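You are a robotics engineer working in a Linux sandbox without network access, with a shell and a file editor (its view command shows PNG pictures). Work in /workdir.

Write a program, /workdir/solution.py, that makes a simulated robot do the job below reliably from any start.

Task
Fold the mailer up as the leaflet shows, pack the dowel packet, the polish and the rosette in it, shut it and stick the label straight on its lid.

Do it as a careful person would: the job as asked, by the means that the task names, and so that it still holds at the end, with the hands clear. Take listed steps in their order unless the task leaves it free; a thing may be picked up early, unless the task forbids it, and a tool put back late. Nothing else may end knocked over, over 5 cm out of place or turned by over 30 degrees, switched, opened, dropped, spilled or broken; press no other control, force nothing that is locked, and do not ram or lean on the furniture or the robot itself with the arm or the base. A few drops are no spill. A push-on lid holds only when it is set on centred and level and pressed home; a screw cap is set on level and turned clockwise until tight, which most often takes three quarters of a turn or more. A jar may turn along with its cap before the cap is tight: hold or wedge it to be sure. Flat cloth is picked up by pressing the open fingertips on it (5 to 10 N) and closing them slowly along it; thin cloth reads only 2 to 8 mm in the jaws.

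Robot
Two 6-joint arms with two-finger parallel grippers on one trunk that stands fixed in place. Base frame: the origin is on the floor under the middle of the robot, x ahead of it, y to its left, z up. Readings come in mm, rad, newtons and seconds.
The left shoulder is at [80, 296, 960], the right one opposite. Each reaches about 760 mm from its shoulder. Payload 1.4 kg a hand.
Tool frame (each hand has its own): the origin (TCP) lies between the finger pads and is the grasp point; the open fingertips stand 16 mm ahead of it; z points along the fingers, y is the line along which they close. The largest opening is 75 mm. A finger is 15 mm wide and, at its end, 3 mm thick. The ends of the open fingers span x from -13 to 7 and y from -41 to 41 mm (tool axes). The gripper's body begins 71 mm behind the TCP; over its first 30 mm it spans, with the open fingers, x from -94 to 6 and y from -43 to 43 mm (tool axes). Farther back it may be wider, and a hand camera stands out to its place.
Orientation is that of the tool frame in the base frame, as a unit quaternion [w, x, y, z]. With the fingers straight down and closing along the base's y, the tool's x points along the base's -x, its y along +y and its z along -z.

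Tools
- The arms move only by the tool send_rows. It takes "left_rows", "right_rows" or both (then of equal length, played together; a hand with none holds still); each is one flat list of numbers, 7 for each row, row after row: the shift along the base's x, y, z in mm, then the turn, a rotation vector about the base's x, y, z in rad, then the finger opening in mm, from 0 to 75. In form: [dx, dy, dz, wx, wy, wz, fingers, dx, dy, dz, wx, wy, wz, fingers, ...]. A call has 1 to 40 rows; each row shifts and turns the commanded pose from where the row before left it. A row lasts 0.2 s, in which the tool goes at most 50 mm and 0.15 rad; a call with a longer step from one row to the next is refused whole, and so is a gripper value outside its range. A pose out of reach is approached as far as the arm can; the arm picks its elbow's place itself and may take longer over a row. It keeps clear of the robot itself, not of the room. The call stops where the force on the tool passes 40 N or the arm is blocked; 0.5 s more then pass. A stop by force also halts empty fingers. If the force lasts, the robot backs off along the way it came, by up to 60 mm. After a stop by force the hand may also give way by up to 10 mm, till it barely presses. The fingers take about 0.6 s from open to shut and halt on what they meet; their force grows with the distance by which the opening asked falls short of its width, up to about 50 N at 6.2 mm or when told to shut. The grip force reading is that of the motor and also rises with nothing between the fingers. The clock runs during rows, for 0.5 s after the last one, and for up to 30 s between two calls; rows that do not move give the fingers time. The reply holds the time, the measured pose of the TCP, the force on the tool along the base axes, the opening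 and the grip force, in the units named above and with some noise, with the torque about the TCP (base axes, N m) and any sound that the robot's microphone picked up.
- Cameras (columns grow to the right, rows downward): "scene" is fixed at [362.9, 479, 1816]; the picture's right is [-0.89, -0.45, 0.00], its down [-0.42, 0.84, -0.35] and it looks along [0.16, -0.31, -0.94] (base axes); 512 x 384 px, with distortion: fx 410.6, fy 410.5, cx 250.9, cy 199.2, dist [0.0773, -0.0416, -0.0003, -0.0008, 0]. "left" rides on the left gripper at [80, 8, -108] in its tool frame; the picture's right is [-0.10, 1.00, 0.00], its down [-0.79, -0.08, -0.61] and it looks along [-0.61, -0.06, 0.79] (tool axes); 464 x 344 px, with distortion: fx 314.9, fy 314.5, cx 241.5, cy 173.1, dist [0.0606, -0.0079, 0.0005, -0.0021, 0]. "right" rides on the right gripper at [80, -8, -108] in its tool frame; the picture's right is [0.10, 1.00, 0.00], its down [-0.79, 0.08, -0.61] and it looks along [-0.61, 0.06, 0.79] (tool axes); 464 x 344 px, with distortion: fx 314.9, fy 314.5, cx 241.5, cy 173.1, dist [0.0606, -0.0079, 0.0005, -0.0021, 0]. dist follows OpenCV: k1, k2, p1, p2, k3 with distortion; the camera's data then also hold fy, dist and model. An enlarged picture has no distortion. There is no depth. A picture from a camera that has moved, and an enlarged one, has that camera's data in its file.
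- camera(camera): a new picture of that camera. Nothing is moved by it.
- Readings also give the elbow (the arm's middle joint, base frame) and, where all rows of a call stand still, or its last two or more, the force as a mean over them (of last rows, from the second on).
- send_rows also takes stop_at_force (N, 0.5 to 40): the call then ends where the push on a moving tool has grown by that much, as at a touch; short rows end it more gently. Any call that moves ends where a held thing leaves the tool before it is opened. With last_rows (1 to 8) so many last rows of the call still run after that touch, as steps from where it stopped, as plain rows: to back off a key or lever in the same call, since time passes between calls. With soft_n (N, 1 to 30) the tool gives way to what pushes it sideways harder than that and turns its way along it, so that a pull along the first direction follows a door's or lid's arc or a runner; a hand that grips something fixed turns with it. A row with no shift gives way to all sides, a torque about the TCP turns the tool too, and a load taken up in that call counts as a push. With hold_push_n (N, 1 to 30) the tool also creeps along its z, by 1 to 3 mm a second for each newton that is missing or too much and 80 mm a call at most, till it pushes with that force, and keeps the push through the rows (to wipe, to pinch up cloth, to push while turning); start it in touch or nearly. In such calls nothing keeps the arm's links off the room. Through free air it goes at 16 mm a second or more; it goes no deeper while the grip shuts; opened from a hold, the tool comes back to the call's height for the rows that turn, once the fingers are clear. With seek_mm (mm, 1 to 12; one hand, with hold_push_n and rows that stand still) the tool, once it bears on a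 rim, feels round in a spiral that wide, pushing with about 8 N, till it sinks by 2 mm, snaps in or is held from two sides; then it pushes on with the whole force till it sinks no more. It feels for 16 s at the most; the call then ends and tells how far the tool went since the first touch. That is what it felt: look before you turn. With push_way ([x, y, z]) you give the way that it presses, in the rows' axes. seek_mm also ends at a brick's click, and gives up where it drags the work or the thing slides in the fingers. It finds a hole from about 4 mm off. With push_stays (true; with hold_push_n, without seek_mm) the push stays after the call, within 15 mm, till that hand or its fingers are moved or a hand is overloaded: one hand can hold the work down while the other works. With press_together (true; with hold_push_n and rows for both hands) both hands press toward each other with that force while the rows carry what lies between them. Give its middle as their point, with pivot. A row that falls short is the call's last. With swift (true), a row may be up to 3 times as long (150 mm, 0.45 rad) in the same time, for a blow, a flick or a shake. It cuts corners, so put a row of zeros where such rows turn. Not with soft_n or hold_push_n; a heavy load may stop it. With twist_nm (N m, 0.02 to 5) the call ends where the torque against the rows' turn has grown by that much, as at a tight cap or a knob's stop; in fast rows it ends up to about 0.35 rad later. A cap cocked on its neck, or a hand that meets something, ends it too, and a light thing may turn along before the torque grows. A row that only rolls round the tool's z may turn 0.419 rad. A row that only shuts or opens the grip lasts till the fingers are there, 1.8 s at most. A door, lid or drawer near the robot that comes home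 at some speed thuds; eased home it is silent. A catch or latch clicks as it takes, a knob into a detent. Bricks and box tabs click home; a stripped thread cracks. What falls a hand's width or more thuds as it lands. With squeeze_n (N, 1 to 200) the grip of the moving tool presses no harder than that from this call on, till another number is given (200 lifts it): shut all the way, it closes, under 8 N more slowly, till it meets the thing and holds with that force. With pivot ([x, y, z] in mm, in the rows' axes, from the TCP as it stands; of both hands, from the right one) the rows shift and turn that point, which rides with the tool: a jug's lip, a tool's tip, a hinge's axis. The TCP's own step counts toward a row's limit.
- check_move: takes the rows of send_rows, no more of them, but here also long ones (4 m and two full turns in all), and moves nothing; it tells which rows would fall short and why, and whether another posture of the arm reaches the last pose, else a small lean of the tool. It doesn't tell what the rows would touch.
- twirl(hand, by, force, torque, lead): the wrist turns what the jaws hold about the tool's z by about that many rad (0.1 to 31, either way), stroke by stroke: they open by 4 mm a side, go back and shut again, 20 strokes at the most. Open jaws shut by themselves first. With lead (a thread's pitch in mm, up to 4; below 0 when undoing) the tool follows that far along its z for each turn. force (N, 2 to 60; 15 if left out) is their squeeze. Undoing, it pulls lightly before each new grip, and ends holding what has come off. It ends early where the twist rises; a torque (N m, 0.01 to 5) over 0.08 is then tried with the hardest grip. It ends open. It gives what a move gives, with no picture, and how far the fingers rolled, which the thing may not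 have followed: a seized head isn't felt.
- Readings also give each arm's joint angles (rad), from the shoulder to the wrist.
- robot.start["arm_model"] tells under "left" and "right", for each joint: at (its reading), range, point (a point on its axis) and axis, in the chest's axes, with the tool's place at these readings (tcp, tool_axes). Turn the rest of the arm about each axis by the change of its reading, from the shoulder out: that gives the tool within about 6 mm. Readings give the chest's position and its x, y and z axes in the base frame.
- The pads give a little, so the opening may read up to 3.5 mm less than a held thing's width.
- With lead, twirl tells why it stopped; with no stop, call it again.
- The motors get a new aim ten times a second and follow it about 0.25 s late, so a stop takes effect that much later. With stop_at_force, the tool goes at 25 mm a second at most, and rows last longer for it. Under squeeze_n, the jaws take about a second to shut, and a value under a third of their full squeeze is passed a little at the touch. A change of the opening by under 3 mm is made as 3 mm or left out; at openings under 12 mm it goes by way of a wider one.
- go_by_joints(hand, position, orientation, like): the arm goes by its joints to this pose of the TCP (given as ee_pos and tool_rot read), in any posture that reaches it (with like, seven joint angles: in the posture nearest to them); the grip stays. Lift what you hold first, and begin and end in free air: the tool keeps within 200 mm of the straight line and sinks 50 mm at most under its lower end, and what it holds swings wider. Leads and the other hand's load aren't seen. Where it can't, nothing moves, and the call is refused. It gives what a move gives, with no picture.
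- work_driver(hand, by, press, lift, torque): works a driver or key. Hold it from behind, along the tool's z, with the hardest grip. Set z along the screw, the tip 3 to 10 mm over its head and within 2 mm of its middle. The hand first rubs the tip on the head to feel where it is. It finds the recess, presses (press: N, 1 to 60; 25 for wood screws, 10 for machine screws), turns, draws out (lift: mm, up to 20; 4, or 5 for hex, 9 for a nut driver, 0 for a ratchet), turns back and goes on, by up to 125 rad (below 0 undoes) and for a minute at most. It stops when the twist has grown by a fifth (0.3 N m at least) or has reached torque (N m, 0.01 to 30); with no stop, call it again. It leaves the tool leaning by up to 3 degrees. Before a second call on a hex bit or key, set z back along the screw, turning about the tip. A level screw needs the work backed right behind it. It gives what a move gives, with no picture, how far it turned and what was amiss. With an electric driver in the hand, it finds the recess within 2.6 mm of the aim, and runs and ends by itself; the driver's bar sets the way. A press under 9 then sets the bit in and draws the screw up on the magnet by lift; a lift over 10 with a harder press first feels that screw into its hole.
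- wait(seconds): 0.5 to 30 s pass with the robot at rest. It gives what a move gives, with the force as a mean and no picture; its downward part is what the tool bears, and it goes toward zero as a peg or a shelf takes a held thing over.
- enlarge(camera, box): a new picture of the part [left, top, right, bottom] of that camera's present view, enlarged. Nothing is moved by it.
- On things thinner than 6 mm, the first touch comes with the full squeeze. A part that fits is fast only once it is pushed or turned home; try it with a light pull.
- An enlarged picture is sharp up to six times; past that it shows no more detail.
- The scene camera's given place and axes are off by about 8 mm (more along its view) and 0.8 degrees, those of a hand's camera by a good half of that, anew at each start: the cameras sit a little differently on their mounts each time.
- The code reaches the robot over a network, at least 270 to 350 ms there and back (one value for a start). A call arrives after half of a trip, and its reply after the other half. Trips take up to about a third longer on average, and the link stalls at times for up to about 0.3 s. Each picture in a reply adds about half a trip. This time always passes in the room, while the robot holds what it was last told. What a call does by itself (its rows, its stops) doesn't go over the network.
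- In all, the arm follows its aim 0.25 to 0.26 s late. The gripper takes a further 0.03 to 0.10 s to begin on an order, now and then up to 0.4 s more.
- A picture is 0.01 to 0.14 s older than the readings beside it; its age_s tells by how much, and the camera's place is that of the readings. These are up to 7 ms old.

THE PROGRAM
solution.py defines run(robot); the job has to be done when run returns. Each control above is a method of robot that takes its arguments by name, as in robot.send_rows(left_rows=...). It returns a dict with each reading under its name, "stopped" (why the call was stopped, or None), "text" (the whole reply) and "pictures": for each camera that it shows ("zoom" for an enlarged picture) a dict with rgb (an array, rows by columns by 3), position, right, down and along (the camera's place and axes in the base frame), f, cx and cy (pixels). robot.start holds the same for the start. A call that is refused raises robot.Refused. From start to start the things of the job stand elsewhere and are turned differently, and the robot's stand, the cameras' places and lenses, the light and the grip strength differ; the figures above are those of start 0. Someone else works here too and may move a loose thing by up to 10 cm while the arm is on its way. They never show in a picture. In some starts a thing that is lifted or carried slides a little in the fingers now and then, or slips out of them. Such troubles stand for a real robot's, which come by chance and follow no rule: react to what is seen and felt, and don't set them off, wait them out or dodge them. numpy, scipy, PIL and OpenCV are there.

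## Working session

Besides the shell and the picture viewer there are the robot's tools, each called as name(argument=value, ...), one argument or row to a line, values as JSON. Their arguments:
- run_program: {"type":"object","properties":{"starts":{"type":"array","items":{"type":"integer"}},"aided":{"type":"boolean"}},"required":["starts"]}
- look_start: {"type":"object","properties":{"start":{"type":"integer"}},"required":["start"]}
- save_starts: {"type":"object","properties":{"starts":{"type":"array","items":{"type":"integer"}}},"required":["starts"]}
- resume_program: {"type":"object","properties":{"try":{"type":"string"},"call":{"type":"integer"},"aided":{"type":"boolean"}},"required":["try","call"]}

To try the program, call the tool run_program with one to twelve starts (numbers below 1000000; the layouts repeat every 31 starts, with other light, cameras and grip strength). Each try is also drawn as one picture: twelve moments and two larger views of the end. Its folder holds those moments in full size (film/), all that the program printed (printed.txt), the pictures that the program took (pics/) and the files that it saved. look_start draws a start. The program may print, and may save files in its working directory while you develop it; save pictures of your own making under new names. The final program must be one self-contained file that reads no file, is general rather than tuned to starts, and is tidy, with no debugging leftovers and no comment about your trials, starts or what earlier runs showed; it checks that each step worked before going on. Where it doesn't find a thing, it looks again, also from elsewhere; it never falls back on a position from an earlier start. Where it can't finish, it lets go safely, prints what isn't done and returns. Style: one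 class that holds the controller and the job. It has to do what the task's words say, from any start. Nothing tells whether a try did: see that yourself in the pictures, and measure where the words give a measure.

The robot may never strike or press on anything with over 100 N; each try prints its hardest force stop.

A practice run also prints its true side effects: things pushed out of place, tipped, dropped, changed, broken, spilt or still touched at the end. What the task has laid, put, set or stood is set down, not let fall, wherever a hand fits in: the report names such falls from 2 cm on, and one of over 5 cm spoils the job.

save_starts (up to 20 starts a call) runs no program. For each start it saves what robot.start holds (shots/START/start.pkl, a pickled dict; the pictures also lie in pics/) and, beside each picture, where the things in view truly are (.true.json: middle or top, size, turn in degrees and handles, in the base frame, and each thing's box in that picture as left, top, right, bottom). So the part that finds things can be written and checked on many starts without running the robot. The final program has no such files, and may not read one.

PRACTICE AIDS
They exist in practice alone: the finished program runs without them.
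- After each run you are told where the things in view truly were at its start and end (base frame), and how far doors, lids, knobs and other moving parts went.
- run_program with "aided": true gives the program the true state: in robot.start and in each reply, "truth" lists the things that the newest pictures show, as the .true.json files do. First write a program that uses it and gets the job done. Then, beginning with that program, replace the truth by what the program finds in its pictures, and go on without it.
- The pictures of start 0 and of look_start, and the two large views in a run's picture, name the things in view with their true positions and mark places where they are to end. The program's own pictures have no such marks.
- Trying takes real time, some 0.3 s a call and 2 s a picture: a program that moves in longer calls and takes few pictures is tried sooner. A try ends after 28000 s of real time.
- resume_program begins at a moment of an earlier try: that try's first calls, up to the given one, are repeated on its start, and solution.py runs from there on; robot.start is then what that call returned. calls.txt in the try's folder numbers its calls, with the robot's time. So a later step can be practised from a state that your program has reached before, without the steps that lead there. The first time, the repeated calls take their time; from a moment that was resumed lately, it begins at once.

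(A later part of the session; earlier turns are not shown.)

```bash
cd /workdir/dev; cat src/60_fold.py
```

```text
    # ---------------------------------------------------------------- the ways of the fingers

    @staticmethod
    def base_area(xs=(-70, 70), ys=(-36, 36)):
        return [(*xs, *ys, 0)]

    @staticmethod
    def side_areas(angles):
        """Where the side walls can be held down while they lie flat."""
        return [(s * inner, s * outer, -38, 38, drawback) for side, s in SIDES.items()
                for inner, outer, drawback in ((103, 140, 2), (158, 190, 3))
                if angles[f"{side} outer wall"] < 4 and bend_of(angles, side) < 8]

    def scoop_work(self, angles, name):
        """The pad of an open finger catches the far edge of a row of flat panels and lifts them round a crease."""
        panel = PANELS[name]
        push, reach = -panel["out"], ROWS[name][1]

        def script(across, lean, flip):
            R = pusher(push, 5, lean, flip)
            hinge = (panel["hinge"] + across * panel["axis"] + flip * 35 * R[:, 1]) * [1, 1, 0] + sole(R, 70) * Z
            way = [stop(hinge - (reach + 5) * push + height * Z, R, 70) for height in (40, 0)]
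            for angle in np.linspace(0, 40, 6):
                tipped = turn(panel["axis"], angle)
                force = tipped @ (5 * push + (angle > 0) * panel["moment"] / reach * Z)
                way.append(stop(hinge - reach * tipped @ push, R, 70, {name: angle}, force))
            return way

        choices = [(abs(lean) / 8, *rest, lean, flip) for *rest, lean, flip in
                   product((-27, 27), (-24, -12, 0, 12, 24), (1, -1))]
        return self.lay_out(angles, name, script, choices, self.presses(self.base_area()))

    def crease_work(self, angles, side):
        """The shut fingers raise a side wall, bend its upper part over the ears and press that down outside them."""
        s, names = SIDES[side], [f"{side} {part}" for part in ("outer wall", "wall top", "inner wall")]
        # The three creases' angles, the fingertips' distance from the last one, and their push.
        marks = [(92, 20, 6, 34, 1.5), (92, 38, 8, 36, 2), (92, 56, 10, 34, 2), (92, 70, 10, 28, 2), (80, 83, 10, 24, 2.5),
                 (66, 93, 10, 22, 2.5), (50, 102, 10, 22, 2.5), (34, 110, 10, 22, 2.5), (17, 120, 10, 22, 3), (2, 134, 10, 22, 3)]

        def script(across, tilt, lean, flip):
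            way = self.swing_way(angles, names[0], 88, -s * across, (tilt, -10), lean, flip)
            R = pusher(-s * X, 17, lean, flip)
            for *folds, reach, push in marks:
                folds = dict(zip(names, folds))
                tip, normal = touching({**angles, **folds}, names[2], vec(s * (153 + reach), across, 0), R, 0)
                way.append(stop(tip, R, 0, folds, push * normal))
            return way + [stop(tip - 25 * normal, R), stop(tip - 25 * normal + 25 * s * X + 20 * Z, R)]

        choices = [(lean / 10 + (45 - tilt) / 5 + abs(y) / 12, y, tilt, -s * lean, flip) for y, tilt, lean, flip in
                   product((-24, -12, 0), (45, 35), (5, 15, 25, 35), (1, -1))]
        return self.lay_out(angles, names[0], script, choices, self.presses(self.base_area((-10 * s, -70 * s))))

    def notch_work(self, angles):
        """The fingers spread in the front wall's notch and lift the wall."""
        hinge = PANELS["front wall"]["hinge"]

        def script(share, lean, flip):
            R = pusher(X, 0, lean, flip)
            way = [stop(vec(0, -105, height), R) for height in (40, 0)]
            for angle in np.linspace(0, 45, 6):
                tipped = turn(X, -angle)
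                grip = hinge + tipped @ (-46 * Y)
                held = turn(X, -share * angle)
                way.append(stop(grip + held @ vec(0, -6.4, -1.5), held @ R, 18, {"front wall": angle},
                                tipped @ Z * min(angle / 8, 1) * PANELS["front wall"]["moment"] / 46))
            return way

        choices = [(10 * (0.6 - share) + abs(lean) / 3, share, lean, flip)
                   for share, lean, flip in product((0.6, 0.4, 0.2), (-2, -8, -15), (1, -1))]
        return self.lay_out(angles, "front wall", script, choices, self.presses(self.base_area(ys=(-30, 15))))

    @staticmethod
    def swing_way(angles, name, top, across, tilts, lean, flip):
        """The shut fingers go under the end of a raised row of panels and push it round its first crease."""
        panel, rest, (last, length, near) = PANELS[name], angles[name], ROWS[name]
        way = []
        for angle in rest + (top - rest) * np.linspace(0, 1, int((top - rest) / 14) + 3) ** 1.2:
            reach = np.interp(angle, (75, 120), (length - 13, near))
            point = (panel["hinge"] + across * panel["axis"] + reach * panel["out"]) * [1, 1, 0]
            chain = [n for n in PANELS[last]["chain"]
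                     if name in PANELS[n]["chain"] and (point - PANELS[n]["hinge"]) @ panel["out"] > 0]
            R = pusher(-panel["out"], np.interp(angle, (45, 130), tilts), lean, flip)
            push = spring(name, rest, angle) / (reach + 3)
            folds = {**bowed(angles, chain[:-1], point, push), name: angle}
            tip, normal = touching({**angles, **folds}, chain[0], point, R, 0)
            tip[2] = max(tip[2], 1.5 + sole(R))
            way.append(stop(tip, R, 0, folds, push * normal))
        first = way[0]
        outside = first["tip"] + np.interp(rest, (15, 60), (26, 14)) * panel["out"] + 14 * max(-cos(rest), 0) * Z
        return [stop(outside + 45 * Z + 8 * panel["out"], first["R"]), stop(outside, first["R"])] + way

    def swing_work(self, angles, name, top):
        areas = self.side_areas(angles) + ([] if top > 130 else self.base_area())
        offsets = (-75, -30, 30, 75) if name == "front wall" else (-52, 0, 52)
        choices = [(abs(lean) / 10 + abs(tilts[0] - 45) / 5, across, tilts, lean, flip) for across, tilts, lean, flip in
                   product(offsets, ((45, 45), (45, 20), (35, 0)), (-35, -15, 0, 15, 35), (1, -1))]
        return self.lay_out(angles, name, partial(self.swing_way, angles, name, top), choices, self.presses(areas))

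    @staticmethod
    def upright(angles):
        """How far the back wall may rise without bringing the wings into the way of a side wall that is still straight."""
        straight = any(bend_of(angles, side) < 55 for side in SIDES)
        return max(89 - 0.53 * angles["lid"], 80) if straight else 90

    def upright_work(self, angles, name):
        """A creased wall that has been pushed back is pushed upright: the back wall by way of a wing of its lid."""
        if name == "front wall":
            return self.swing_work(angles, name, 93)

        def script(side, tilt, lean, flip):
            R, way = pusher(-Y, tilt, -SIDES[side] * lean, flip), []
            for angle in np.linspace(angles[name] - 3, self.upright(angles) + 1, 6):
                tip, normal = touching({**angles, name: angle}, f"{side} wing", vec(SIDES[side] * 106, 165, 0), R, 0)
                way.append(stop(tip, R, 0, {name: angle}, 0.4 * normal))
            return [stop(way[0]["tip"] + 10 * Y - back * R[:, 2], R) for back in (45, 0)] + way

        choices = [(abs(lean - 50) / 10, side, tilt, lean, flip)
                   for side, tilt, lean, flip in product(SIDES, (-10, 5, 20, 35), (20, 35, 50, 65), (1, -1))]
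        return self.lay_out(angles, name, script, choices, self.presses(self.base_area() + self.side_areas(angles)))

    def flap_work(self, angles, name, top):
        """The shut fingers sweep an ear or a wing round toward the panel that bears it, which gives way a little."""
        panel, rest, wall = PANELS[name], angles[name], PANELS[name]["parent"]
        point, inward = vec(panel["hinge"][0], 1.05 * panel["hinge"][1], 0) + 31 * panel["out"], -PANELS[wall]["out"]
        gives = (13, 0, -17) if wall == "lid" else (6, 0, -10)
        steps = [{name: angle, wall: angles[wall] + np.interp(angle - rest, (0, 15), (0, 1))
                  * np.interp(angle, (20, 90, 150), gives)} for angle in np.linspace(rest, top, 10)]

        def script(slope, veer, roll):
            way = []
            for folds in steps:
                R = tool_axes(-panel["out"] * cos(slope) - Z * sin(slope), inward) @ turn(Z, roll)
                R = turn(cross(panel["out"], inward), np.interp(folds[name], (30, 130), veer)) @ R
                tip, normal = touching({**angles, **folds}, name, point, R, 0)
                way.append(stop(tip, R, 0, folds, normal * spring(name, rest, folds[name]) / 31))
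            first = way[0]
            outside = first["tip"] + 10 * (panel["out"] * sin(rest) - inward * cos(rest))
            return [stop(outside - back * first["R"][:, 2], first["R"]) for back in (55, 0)] + way

        slopes = (15, 25, 35, 45) if wall == "lid" else (30, 42, 55, 70)
        choices = [(abs(slope - slopes[2]) / 15 + abs(veer[0]) / 10 + (roll % 180 > 0), slope, veer, roll) for slope, veer, roll
                   in product(slopes, ((0, 0), (0, 30), (-20, -20), (-20, 10), (15, 35)), range(0, 360, 45))]
        return self.lay_out(angles, name, script, choices,
                            self.clamps() if wall == "lid" else self.presses(self.base_area() + self.side_areas(angles)))

    def roll_work(self, angles, side):
        """One finger raises a creased side wall and backs it, while the other pushes its inner part over and down."""
        s, names = SIDES[side], [f"{side} {part}" for part in ("outer wall", "wall top", "inner wall")]
        outer, top, inner = (angles[name] for name in names)
        # The two upper creases' angles, the pad's distance from the last one, the hand's tilt, the push.
        steps = [*np.linspace((top, inner, 38, 32, 0), (80, 70, 43, 10, 2.2), 6),
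                 (76, 86, 38, 5, 2.4), (68, 104, 32, 0, 2.4), (64, 116, 27, 0, 2.4)]

        def script(across, tilt, lean, flip):
            way = []
            for angle in np.linspace(outer - 3, 88, 5):
                R = pusher(-s * X, np.interp(angle, (50, 88), (tilt, 35)), lean, flip)
                pad, normal = touching({**angles, names[0]: angle}, names[0], vec(s * 137, across, 0), R, -flip)
                way.append(stop(pad + flip * 36 * R[:, 1], R, 72, {names[0]: angle}, normal * (angle - outer) / 35))
            for *folds, reach, slant, push in steps:
                R, folds = pusher(-s * X, slant, lean, flip), dict(zip(names, (89, *folds)))
                pad, normal = touching({**angles, **folds}, names[2], vec(s * (153 + reach), across, 0), R, flip)
                opening = (max(95 - s * pad[0], 0) + 1) / cos(slant)
                way.append(stop(pad - flip * opening / 2 * R[:, 1], R, opening, folds, normal * push - 1.5 * s * X))
            first, way[5]["tip"] = way[0], way[5]["tip"] + 10 * Z
            start = [stop(first["tip"] + 8 * s * X - back * first["R"][:, 2], first["R"], 72) for back in (50, 0)]
            return start + way + [stop(way[-1]["tip"] - 55 * R[:, 2], R, 24, folds)]

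        choices = [(lean / 10 + abs(y) / 12 + (45 - tilt) / 5, y, tilt, -s * lean, flip) for y, tilt, lean, flip in
                   product((-24, -12, 0, 12), (45, 35), (5, 15, 25, 35), (1, -1))]
        return self.lay_out(angles, names[0], script, choices, self.presses(self.base_area((-10 * s, -70 * s))))

    def tuck_work(self, angles, top):
        """While the other hand holds the lid, the shut fingers push the tuck round."""
        rest = angles["tuck"]

        def script(across, tilts, lean, flip):
            way = []
            for angle in np.linspace(rest, top, 11):
                R, folds = pusher(Y, np.interp(angle, (20, 120), tilts), lean, flip), {"tuck": angle}
                tip, normal = touching({**angles, **folds}, "tuck", vec(across, 238, 0), R, 0)
                way.append(stop(tip, R, 0, folds, normal * spring("tuck", rest, angle) / 36))
            outside = way[0]["tip"] - 12 * unit(way[0]["force"])
            return [stop(outside + height * Z, way[0]["R"]) for height in (45, 0)] + way

        choices = [(abs(lean) / 10 + abs(across) / 20 + tilts[0] / 5, across, tilts, lean, flip) for across, tilts, lean, flip in
                   product((-30, 0, 30), ((-10, 10), (5, 15), (20, 25)), (-30, -15, 0, 15, 30), (1, -1))]
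        return self.lay_out(angles, "tuck", script, choices, self.clamps(panel_frames(angles)["lid"]))

    def shut_work(self, angles):
        """One finger pushes the lid down while the other bends the tuck in, so that it passes inside the front wall."""
        lid, tuck = angles["lid"], angles["tuck"]
        # The lid's and the tuck's angles, a pad's distance from the crease between them, the opening if only one touches.
        marks = [(lid - 8, tuck, 16, 66), *((a, tuck, 16 + a / 6, 66) for a in np.linspace(lid, max(lid, 42), 4)),
                 (48, (tuck + 122) / 2, 32, 0), (53, 122, 29, 0), (59, 122, 27, 0), (65, 120, 26, 0), (70, 116, 25, 0),
                 (71, 100, 32, 56), (80, 96, 26, 56), (89, 90, 22, 56)]

        def script(across, tilts, lean, flip):
            way = []
            for lid, tuck, reach, opening in marks:
                folds = {"lid": lid + 90 - angles["back wall"] * (lid > 44) - 90 * (lid <= 44), "tuck": tuck}
                frames, R = panel_frames({**angles, **folds}), pusher(Y, np.interp(lid, (25, 55), tilts), lean, flip)
                (top, on_top), (front, on_front), closing = frames["lid"], frames["tuck"], flip * R[:, 1]
                force = top[:, 2] * spring("lid", angles["lid"], folds["lid"]) / 75
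                if opening:
                    tip = top @ vec(across, 204 - reach, 0) + on_top - opening / 2 * closing
                else:
                    pad, push = front @ vec(across, 204 + reach, 0) + on_front, spring("tuck", angles["tuck"], tuck) / reach
                    opening = (on_top - pad) @ top[:, 2] / (closing @ top[:, 2])
                    tip, force = pad + opening / 2 * closing, force + push * (front[:, 2] + 0.3 * top[:, 2])
                way.append(stop(tip - 7 * abs(sin(lean)) * R[:, 2], R, opening, folds, force))
            return [{**way[0], "tip": way[0]["tip"] + 45 * Z}] + way + [{**way[-1], "tip": tip + 50 * Z}]

        choices = [(abs(lean) / 5 + abs(tilts[1] - 25) / 5, 0, tilts, lean, flip) for tilts, lean, flip in
                   product(((0, 15), (5, 25), (15, 30)), (-20, -10, 0, 10, 20), (1, -1))]
        return self.lay_out(angles, "lid", script, choices)

    def grips(self, name):
        """Headings and leans in which the right hand can take a thing off the table, with their room to spare."""
        thing, (length, width, _) = self.things[name], THINGS[name]
        found = np.array(list(product(thing["yaw"] + np.arange(0, 360, 90 if width else 15), range(10, 61, 5))))
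        tips, Rs = (np.array(part) for part in zip(*(grip_pose(thing["middle"] * [1, 1, 0] + TABLE * Z, *grip) for grip in found)))
        q, slack = self.solve("right", np.stack([tips, tips + 70 * Z], 1), Rs[:, None])
        self.map_room(without=name)
        gaps = self.gaps(self.balls("right", q, 72.0), *self.surroundings("right")[:2]) + 9 * (np.arange(len(RADII)) < 6)
        self.map_room()
        spare = np.minimum(gaps.min((1, 2)), 60 * slack.min(1) - 3)
        return found[spare > 2], np.minimum(spare[spare > 2], 10)

    def pack_work(self, angles, name):
        """The right hand, leaning away from the lid, sets a thing down in the tray, clear of what is packed."""
        (length, width, height), (grips, spare), rng = THINGS[name], self.grips(name), np.random.default_rng(2)
        if not len(grips):
            raise Failure(f"the {name} is out of reach")
        card, packed = cKDTree(card_points(angles)), cKDTree(np.concatenate([[1e3 * Z], *self.packed.values()]))

        def script(x, y, heading, lean, grip, yaw):
            tip, R = grip_pose(vec(x, y, CARD + 1 + length / 2 * abs(sin(lean - grip[1]))), heading, lean)
            opening = (length if abs(cos(yaw - heading)) > 0.5 or not width else width) + 9
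            return [stop(tip + share * (Z - lean / 90 * Y), R, opening) for share in (95, 65, 40, 20, 0)]

        choices = []
        for n in rng.integers(len(grips), size=1500):
            x, y, heading, lean = rng.normal((*SPOTS[name], 0, grips[n, 1]), (6, 4, 12 if width else 20, 8))
            settings = x, y, heading, lean, grips[n], heading + self.things[name]["yaw"] - grips[n, 0]
            way, body = script(*settings), block((x, y), THINGS[name], settings[-1]) + (CARD - TABLE) * Z
            balls = np.array([s["tip"] + (HAND[:, :3] + np.outer(HAND[:, 3], Y) * s["opening"] / 2) @ s["R"].T for s in way])
            over_floor = balls[..., 2] > 15
            gap = min((card.query(balls)[0] - HAND[:, 4])[over_floor].min(), (packed.query(balls)[0] - HAND[:, 4]).min() + 3,
                      packed.query(body)[0].min(), *(np.r_[70, 49] - body[:, :2].max(0)), *(body[:, :2].min(0) + [70, 46]))
            if gap > 0 and abs(lean - grips[n, 1]) < 16:
                choices.append((20 - 2 * min(gap, 6) - spare[n] / 2 + abs(lean - grips[n, 1]) / 5
                                + np.hypot(*(vec(x, y) - SPOTS[name])) / 4 - 5, *settings))
        if not choices:
            raise Failure(f"there is no room for the {name}")
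        return dict(self.lay_out(angles, "base", script, sorted(choices, key=lambda choice: choice[0])[:120]), hands=["right"])
```

```bash
cd /workdir/dev; sed -n 326,424p src/10_head.py
```

```text
    return frames


def card_points(angles):
    return np.concatenate([PANELS[name]["points"] @ R.T + t for name, (R, t) in panel_frames(angles).items()])


def touching(angles, name, point, R, lead):
    """Where a pad's tip is when its finger touches a panel's face near a point on it, and the way that it pushes.

    The finger is the one on the side of the tool's y given by lead; with lead 0 the fingers are shut."""
    (axes, shift), face = panel_frames(angles)[name], -1 if point[2] else 1
    finger = np.concatenate([FINGER * [1, side, 1] for side in ([lead] if lead else [1, -1])]) @ R.T @ axes
    depth = (face * finger[over(name, finger + point), 2]).max(initial=0)
    return axes @ (point - face * depth * Z) + shift, face * axes[:, 2]


def sole(R, opening=0.0):
    """How far the fingers' lowest corner lies below the middle of their tips."""
    return -min(((FINGER * [1, s, 1] + s * opening / 2 * Y) @ R[2]).min() for s in (1, -1))


def span(rest):
    """How far a crease that rests at an angle bends on before it gives way."""
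    return max(rest, 0) * (1 / KEEPS - 1) + GIVE


def spring(name, rest, angle):
    """The moment with which a crease resists at an angle."""
    return PANELS[name]["moment"] * np.clip((angle - rest) / span(rest), 0.02, 1)


def sprung(angle):
    """The angle to which a crease springs back from this one."""
    return KEEPS * (angle - GIVE)


def bowed(angles, names, point, push):
    """The angles of the creases between a push on a point and the crease that it works on."""
    panels = {name: PANELS[name] for name in names}
    return {name: angles[name] + span(angles[name]) * min(push * (point - p["hinge"]) @ p["out"] / p["moment"], 1)
            for name, p in panels.items()}


def needed_press(holds, tips, forces):
    """How hard each of some points must be held down, for the mailer neither to slide nor to tip under these pushes."""
    twist = np.abs(cross(tips - holds[:, None], forces)[..., 2]) / np.where(np.abs(holds[:, :1]) < 93.2, 90, 45)
    press = (forces[:, 2] + (np.linalg.norm(forces[:, :2], axis=1) + twist) / 0.55).max(1)
    for way, edge in ((X, 93.2), (-X, 93.2), (Y, 51.6), (-Y, 51.6)):
        tipping = (forces[:, 2] * (edge - tips @ way) + forces @ way * tips[:, 2]).max()
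        lever = edge - holds @ way
        hinged = tipping + forces[:, 2].max() * 60 * (lever < -53) - 65
        press = np.maximum(press, np.where(lever > 0, (tipping - 50) / np.maximum(lever, 1), hinged))
    return press


def side_wall(side, outer, bend):
    """A side wall's three angles, from the first and the sum of the other two."""
    top = np.interp(bend, (0, 75, 180), (0, 72, 83))
    return {f"{side} outer wall": outer, f"{side} wall top": top, f"{side} inner wall": bend - top}


def bend_of(angles, side):
    return angles[f"{side} wall top"] + angles[f"{side} inner wall"]


def locked(angles, side):
    return angles[f"{side} outer wall"] > 80 and bend_of(angles, side) > 160


def stop(tip, R, opening=0.0, folds=None, force=0 * Z):
    """A pose on a hand's way in the box's frame, with the folds that have changed by then and the push it takes."""
    return dict(tip=tip, R=R, opening=opening, folds=folds or {}, force=force)


def fold(name, lay_out, action, *outcomes):
    """A step of the folding: its name, what lays out its work, its action, and the angles that should or may come of it."""
    return name, lay_out, action, outcomes


def cast(origin, directions, frames):
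    """The panel that each ray meets first (-1 for none), and how far off."""
    first, distance = np.full(len(directions), -1), np.full(len(directions), 1e5)
    for name, (R, t) in frames.items():
        o, d = (origin - t) @ R, directions @ R
        far = ((CARD if o[2] > CARD / 2 else 0) - o[2]) / np.where(d[:, 2] == 0, 1e-9, d[:, 2])
        hit = over(name, o + far[:, None] * d) & (far > 0) & (far < distance)
        first[hit], distance[hit] = NAMES.index(name), far[hit]
    return first, distance


def box_frame(place):
    return turn(Z, place[2]), vec(place[0], place[1], TABLE)


class Failure(Exception):
    """A step that could not be done."""
```

```bash
cd /workdir/dev; cat src/70_do.py src/80_job.py
```

```text
    # ---------------------------------------------------------------- working on the card

    def at(self, tip, R=None, opening=None, force=None, **_):
        """A stop for a move, from its values in the box's frame."""
        M, origin = box_frame(self.place)
        pushes = force is not None and force.any()
        return origin + M @ tip, None if R is None else M @ R, opening, M @ force if pushes else None

    def tip(self, hand):
        M, origin = box_frame(self.place)
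        return (self.pose(hand)[0] - origin) @ M

    def touch_down(self, hand, tip):
        """Lower the fingers till they bear on what lies at about this place; tells how much higher they are."""
        self.move(hand, self.at(tip + 8 * Z), step=12, exact=3)
        self.move(hand, self.at(tip + 3 * Z), exact=1.2)
        self.move(hand, self.at(tip, force=-3 * Z), self.at(tip, force=-5 * Z))
        self.st(hand, "touch")
        return (self.tip(hand)[2] - tip[2]) * Z

    def take_hold(self, hand, hold, force):
        """Press the mailer down with a force or, with none, clamp its wall."""
        tip = hold[0]["tip"]
        self.go(hand, *self.at(**hold[1])[:3])
        self.refine(hand)
        if not force:
            self.move(hand, self.at(tip), step=12, exact=1.5)
            self.move(hand, (None, None, 0), rest=2, squeeze_n=200)
            if self.width(hand) < 0.8:
                raise Failure(f"the {hand} hand missed the wall")
            return
        self.move(hand, self.at(tip + 5 * Z), step=12, exact=2.5)
        press = [self.at(tip, force=-share * force * Z) for share in (0, 0.3, 0.6, 1)]
        if self.move(hand, *press, step=6)["stopped"]:
            raise Failure(f"the {hand} hand cannot hold the mailer down")

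    def let_go(self, hand, hold):
        if hold[0]["opening"] == CLAMP:
            self.move(hand, (None, None, CLAMP), rest=1)
        self.move(hand, self.at(hold[0]["tip"] + 4 * Z), self.at(**hold[1]), step=12)

    def follow(self, hand, way, most=3.0):
        """Go along a way stop by stop, adding up to so much to the planned push; tells how many stops were reached."""
        extra = 0 * Z
        for i, s in enumerate(way):
            for again in (True, False):
                stopped = self.move(hand, self.at(**{**s, "force": s["force"] + extra}), step=12)["stopped"]
                self.st(hand, f"{[round(a) for a in s['folds'].values()]} plan {s['force'].round(1)} extra {extra.round(1)}")
                self.watch()
                lag = s["tip"] - self.tip(hand)
                if stopped or np.linalg.norm(lag) > (26 if again else 17):
                    return i
                J = box_frame(self.place)[0].T @ self.true_pose(hand, self.aim[hand])[2][:3]
                extra = extra + 0.7 * np.linalg.solve(J / STIFFNESS @ J.T + 0.3 * np.eye(3), lag)
                extra *= min(1, most / (np.linalg.norm(extra) + 1e-9))
                if np.linalg.norm(lag) < 12 and s is not way[-1]:
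                    break
        return len(way)

    def swing(self, hand, way):
        self.move(hand, self.at(**way[1]), step=12, exact=1.5)
        reached = self.follow(hand, way[2:])
        self.peek()
        self.retrace(hand, way[:reached + 3])

    def retrace(self, hand, way):
        """Go back along a way, so that the card springs back gently."""
        self.move(hand, *(self.at(**{**s, "force": None}) for s in way[-2::-1]), step=25)

    def crease(self, hand, way):
        self.move(hand, self.at(**way[1]), step=12, exact=1.5)
        reached = self.follow(hand, way[2:-2])
        if reached < len(way) - 7:
            return self.retrace(hand, way[:reached + 3])
        self.move(hand, *(self.at(**s) for s in way[-2:]), step=10)
        self.peek()

    def roll(self, hand, way):
        """The jaws rise as they close on the double wall, so that its tab clears the base, and pinch it till it clicks."""
        self.move(hand, self.at(**way[1]), step=12, exact=1.5)
        reached, clicks = self.follow(hand, way[2:7]), self.clicks
        reached += self.follow(hand, way[7:-4]) if reached == 5 else 0
        if reached < len(way) - 7:
            return self.retrace(hand, way[:reached + 3])
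        self.move(hand, *(self.at(**s) for s in way[-4:-1]), step=2.5, rest=1, squeeze_n=20)
        for pinch in range(3):
            self.move(hand, (None, None, 0), rest=4, squeeze_n=20)
            self.st(hand, "pinched")
            self.peek()
            self.move(hand, self.at(self.tip(hand), force=-4 * Z), rest=2, step=3, squeeze_n=8)
            self.move(hand, self.at(self.tip(hand)), (None, None, 15), step=1.5, rest=2)
            self.st(hand, "eased")
            self.peek()
            if self.clicks > clicks:
                break
            self.move(hand, self.at(self.tip(hand) + 5 * Z, None, 18), step=3)
        self.move(hand, (None, None, way[-1]["opening"]), self.at(**way[-1]), step=8, squeeze_n=200)

    def scoop(self, hand, way):
        lift = self.touch_down(hand, way[1]["tip"])
        way = [{**s, "tip": s["tip"] + lift} for s in way]
        self.move(hand, self.at(way[2]["tip"], force=1.3 * way[2]["force"] - 3 * Z), step=3, rest=2)
        self.st(hand, "loaded")
        self.move(hand, *(self.at(**s) for s in way[2:]), step=5, rest=2)
        self.st(hand, "up")
        self.peek()
        self.move(hand, self.at(way[-1]["tip"]), self.at(way[-1]["tip"] - 25 * unit(way[2]["force"])), step=8)

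    def lift_by_notch(self, hand, way):
        tip = way[1]["tip"] + self.touch_down(hand, way[1]["tip"])
        self.look(hand, (170, 110, 310, 215))
        self.move(hand, self.at(tip, None, way[2]["opening"], vec(0, 1.5, -4)), step=3, rest=2)
        self.st(hand, "spread")
        self.look(hand, (170, 110, 310, 215))
        lift = (self.tip(hand)[2] - way[1]["tip"][2]) * Z
        way = [{**s, "tip": s["tip"] + lift} for s in way]
        self.follow(hand, way[3:])
        self.look(hand, (170, 110, 310, 215))
        self.peek()
        self.move(hand, *(self.at(**{**s, "force": None}) for s in way[-2:4:-1]))
        self.move(hand, (None, None, 0), rest=1)
        self.move(hand, self.at(self.tip(hand) + vec(0, -25, 25)))

    def shut(self, hand, way):
        """Guide the tuck in, then press the lid home."""
        self.move(hand, self.at(**way[1]), step=12, exact=1.5)
        reached, clicks = self.follow(hand, way[2:-1]), self.clicks
        for force in (5, 10, 18) if reached == len(way) - 3 else ():
            self.move(hand, self.at(way[-2]["tip"], force=-force * Z), step=4, rest=2)
            self.st(hand, "pressed")
            self.peek()
            if self.clicks > clicks:
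                break
        self.move(hand, self.at(self.tip(hand), None, 70), self.at(self.tip(hand) + 50 * Z), step=8)

    def fetch(self, name, grip):
        """Take a thing off the table with the right hand; tells whether it is held."""
        thing, (length, width, _) = self.things[name], THINGS[name]
        tip, R = grip_pose(thing["middle"] * [1, 1, 0] + TABLE * Z, *grip)
        self.go("right", tip + 70 * Z, R, 75)
        self.move("right", (tip + 25 * Z,), exact=2)
        self.move("right", (tip,), step=8, exact=2)
        self.st("right", "round it")
        landed = self.pose("right")[0][2] - tip[2] > 6
        if not landed:
            self.move("right", (None, None, 0), rest=3, squeeze_n=15)
            self.st("right", "gripped")
        self.move("right", (tip + 70 * Z,), step=10)
        return self.holding(name)

    def holding(self, name):
        return any(size and -6 < self.width("right") - size < 5 for size in THINGS[name][:2])

    def set_down(self, name, plan):
        """Carry a thing into the tray and let go of it; tells whether it got there."""
        way, (x, y, *_, yaw) = plan["way"], plan["settings"][1:]
        self.go("right", *self.at(**way[0])[:2], load=28)
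        self.refine("right")
        self.move("right", self.at(way[1]["tip"]), exact=1.5)
        if not self.holding(name):
            return False
        self.move("right", *(self.at(s["tip"]) for s in way[2:]), step=8, exact=2)
        self.st("right", "down")
        self.peek()
        self.move("right", (None, None, self.width("right") + 9), rest=2)
        self.move("right", *(self.at(s["tip"]) for s in way[-2::-1]), step=8)
        self.packed[name] = block((x, y), THINGS[name], yaw) + (CARD - TABLE) * Z
        return True

    def carry_out(self, plan, action):
        """One hand holds the card, if need be, while the other works."""
        hand, hold = plan["hand"], plan.get("hold")
        self.note("plan", hand, plan["settings"], plan["score"], *((hold[0]["tip"], hold[0]["R"][:, 2], hold[0]["R"][:, 1], hold[0]["opening"], plan["press"]) if hold else ()))
        self.park(*SIDES)
        if hold:
            self.take_hold(OTHER[hand], hold, plan["press"])
            self.st(OTHER[hand], "hold")
        self.go(hand, *self.at(**plan["way"][0])[:3])
        self.refine(hand)
        action(hand, plan["way"])
        self.park(hand)
        if hold:
            self.let_go(OTHER[hand], hold)

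    def slide(self, hand, grip, path):
        """Take the mailer by a handle and slide it through a row of places."""
        def pose(place):
            return self.handle_pose(hand, grip, *box_frame(place))

        self.park(OTHER[hand])
        tip, R = pose(self.place)
        pressed, spread = grip["R"] is None, 0 < grip["opening"] < 20
        free, held = (0, grip["opening"]) if spread else (grip["opening"], 0)
        self.go(hand, tip - 45 * R[:, 2], R, free)
        self.refine(hand)
        path = uniform_filter1d(np.r_[[self.place], path[1:], path[-1:]], 3, axis=0, mode="nearest")
        self.move(hand, pose(self.place), step=12, exact=None if pressed else 1.2)
        self.move(hand, (*pose(self.place), held, -6 * Z if pressed else None), rest=1)
        self.st(hand, "taken")
        for first in range(1, len(path), 4):
            if spread and self.width(hand) > held - 0.6 or not spread and not pressed and self.width(hand) < 0.8:
                break
            stops = []
            for place in path[first:first + 4]:
                ahead = unit(pose(place)[0] - pose(self.place)[0] + 1e-6)
                stops.append((*pose(place), held, 3 * ahead - 6 * Z if pressed else None))
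                self.place = place
            self.move(hand, *stops, step=10)
            self.st(hand, "slid")
        tip, R = self.pose(hand)
        self.place = self.place + (tip - pose(self.place)[0]) * [1, 1, 0]
        self.move(hand, (tip, None, free), rest=1)
        self.move(hand, (tip - 35 * R[:, 2],))

    # ---------------------------------------------------------------- the job

    def look_round(self):
        """Find the table, the label, the things to pack and all else that is in the way."""
        pic = self.look()
        self.find_table(pic)
        found = self.find_label(pic)
        if found:
            self.note_label(found)
        self.things = self.find_things(pic)
        self.find_clutter(pic)

    def get_ready(self):
        """Find all things, and calibrate both arms and all cameras on the flat blank."""
        self.park(*SIDES)
        self.place = self.find_blank(self.look())
        if self.place is None:
            raise Failure("the blank cannot be found")
        M, origin = box_frame(self.place)
        pic = self.zoom(origin + M @ BALANCE, 640)
        self.place = self.fit_edges([pic], (20, 14, 9, 6, 3, 2), (15, 5))["place"]
        self.note("sight", self.sight(pic), self.place)
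        self.look_round()
        for hand in SIDES:
            self.note("survey", hand, *self.survey(hand), hand in self.apex)
            self.park(hand)
        self.look_round()
        self.check()

    def next_folds(self, angles, best):
        """The folds that may come next: their names, their works, their actions, and what should or may come of them."""
        def end_height(name):
            face, reach, _ = ROWS[name]
            R, t = panel_frames(angles)[face]
            return (R @ ((PANELS[name]["hinge"] + reach * PANELS[name]["out"]) * [1, 1, 0]) + t)[2]

        def swing(name, top):
            return fold(f"raise the {name}", partial(self.swing_work, angles, name, top), self.swing, {name: sprung(top)})

        def side_fold(side):
            outer, bend = f"{side} outer wall", bend_of(angles, side)
            if bend >= 55:
                return fold(f"roll the {outer}", partial(self.roll_work, angles, side), self.roll,
                            side_wall(side, 89, 179), side_wall(side, 48, 115))
            if end_height(outer) < 7 and angles[outer] < 45:
                return fold(f"lift the {outer}", partial(self.scoop_work, angles, outer), self.scoop, {outer: 12})
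            return fold(f"crease the {outer}", partial(self.crease_work, angles, side), self.crease,
                        side_wall(side, 18, 73), side_wall(side, 48, 20))

        if end_height("front wall") < 5.5:
            return [fold("lift the front wall", partial(self.notch_work, angles), self.lift_by_notch, {"front wall": 15})]
        if best["front wall"] < 33:
            return [swing("front wall", 88)]
        if end_height("back wall") < 8:
            return [fold("lift the lid", partial(self.scoop_work, angles, "back wall"), self.scoop, {"back wall": 0, "lid": 7})]
        if best["back wall"] < 82:
            return [swing("back wall", 158)]
        if best["front wall"] < 81:
            return [swing("front wall", 166)]
        sides = [side for side in SIDES if not locked(angles, side)]
        ears = [fold(f"turn in the {ear}", partial(self.flap_work, angles, ear, 158), self.swing, {ear: 92, PANELS[ear]["parent"]: 68})
                for ear in (f"{side} {end} ear" for side in sides for end in ("back", "front")) if angles[ear] < 72]
        walls = [fold(name, partial(self.upright_work, angles, wall), self.swing, {wall: 82})
                 for wall, least in (("back wall", 73), ("front wall", 76)) for name in [f"set the {wall} upright"]
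                 if angles[wall] < least - 2 * self.tries[name] and len(sides) == 2]
        straight = [side for side in sides if bend_of(angles, side) < 55]
        return ears or walls or [side_fold(side) for side in straight or sides]

    def next_flaps(self, angles, best):
        """The folds that may come next on the lid."""
        if angles["lid"] + angles["back wall"] > 176:
            return []
        if angles["tuck"] < 68:
            return [fold("fold the tuck", partial(self.tuck_work, angles, 160), self.swing, {"tuck": 94})]
        wings = [fold(f"fold the {wing}", partial(self.flap_work, angles, wing, 168), self.swing, {wing: 97})
                 for wing in (f"{side} wing" for side in SIDES) if angles[wing] < 88]
        return wings or [fold("shut the lid", partial(self.shut_work, angles), self.shut,
                              {"lid": 90, "tuck": 90, "back wall": 90}, {"lid": 40})]

    def relocate(self, works):
        """Slide the mailer to where the first of these pieces of work can be done, and as many more as can be."""
        places, costs, first_leg = self.routes()
        best = self.best_place(works, places, costs)
        if best is None:
            raise Failure("there is no place at which the hands reach the mailer")
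        target = places[best]
        for _ in range(6):
            offsets = np.c_[places[:, :2] - target[:2], 3 * wrap(places[:, 2] - target[2])]
            leg = first_leg(np.linalg.norm(offsets, axis=1).argmin())
            self.note("target", target, leg and (leg[0], len(leg[2]), leg[2][-1]))
            if leg is None:
                return
            self.slide(*leg)
            self.check()
            if np.linalg.norm(np.r_[self.place[:2] - target[:2], 3 * wrap(self.place[2] - target[2])]) < 30:
                return
            places, costs, first_leg = self.routes()

    def outlook(self, next_folds, count=6):
        """The works of the folds ahead, if each comes out as it should."""
        angles, best, works = self.angles, self.best, []
        while len(works) < count and (folds := next_folds(angles, best)):
            works.append(folds[0][1]())
            angles = {**angles, **folds[0][3][0]}
            best = {name: max(best[name], angle) for name, angle in angles.items()}
        return works

    def fold_once(self, next_folds):
        """Make one of the next folds, or slide the mailer to where that can be done; tells whether any was left."""
        self.best = {name: max(self.best[name], angle) for name, angle in self.angles.items()}
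        folds = next_folds(self.angles, self.best)
        for name, lay_out, action, outcomes in folds:
            plan = self.choose(lay_out(), self.place)
            self.note("fold", name, plan and plan["score"])
            if plan and plan["score"] > -12 - 10 * self.tries["slide"]:
                self.tries[name] += 1
                self.tries["slide"] = 0
                self.carry_out(plan, action)
                self.mark("done")
                self.check(*outcomes)
                self.mark(name)
                return True
        if folds:
            self.tries["slide"] += 1
            self.relocate(self.outlook(next_folds))
            self.mark("relocated")
        return bool(folds)

    def locate(self, name):
        """Find a thing on the table from above, and then more exactly with the right hand's camera."""
        self.park(*SIDES)
        for width in (330, 1000):
            found = self.find_things(self.zoom(self.things[name]["middle"], width)).get(name)
            if found:
                self.things[name] = found
                break
        self.note("from above", name, found and (found["middle"].round(1), found["yaw"], found["match"]))
        self.map_room()
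        for spread in (10, 60, 120):
            q, _, Rs = self.views("right", self.things[name]["middle"], spread, (220, 320))
            self.travel("right", q[np.argmin(4 * Rs[:, 2, 2] + np.abs(q - self.aim["right"]).max(1))], 75)
            found = self.find_things(self.look("right")).get(name)
            self.note("from near", name, found and (found["middle"].round(1), found["yaw"], found["match"]), self.truth.get(name))
            if found:
                self.things[name] = found
                return self.map_room()
        raise Failure(f"the {name} cannot be found")

    def pack(self, name):
        for _ in range(7):
            self.locate(name)
            plan = self.choose(self.pack_work(self.angles, name), self.place)
            self.note("pack", name, plan and (plan["score"], plan["settings"]))
            if plan is None:
                self.relocate([self.pack_work(self.angles, other) for other in THINGS if other not in self.packed])
                self.mark("relocated")
                continue
            held, thing = self.fetch(name, plan["settings"][5]), self.things.pop(name)
            self.map_room()
            if held and self.set_down(name, plan):
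                return self.check()
            self.things[name] = thing
        raise Failure(f"the {name} could not be packed")
```

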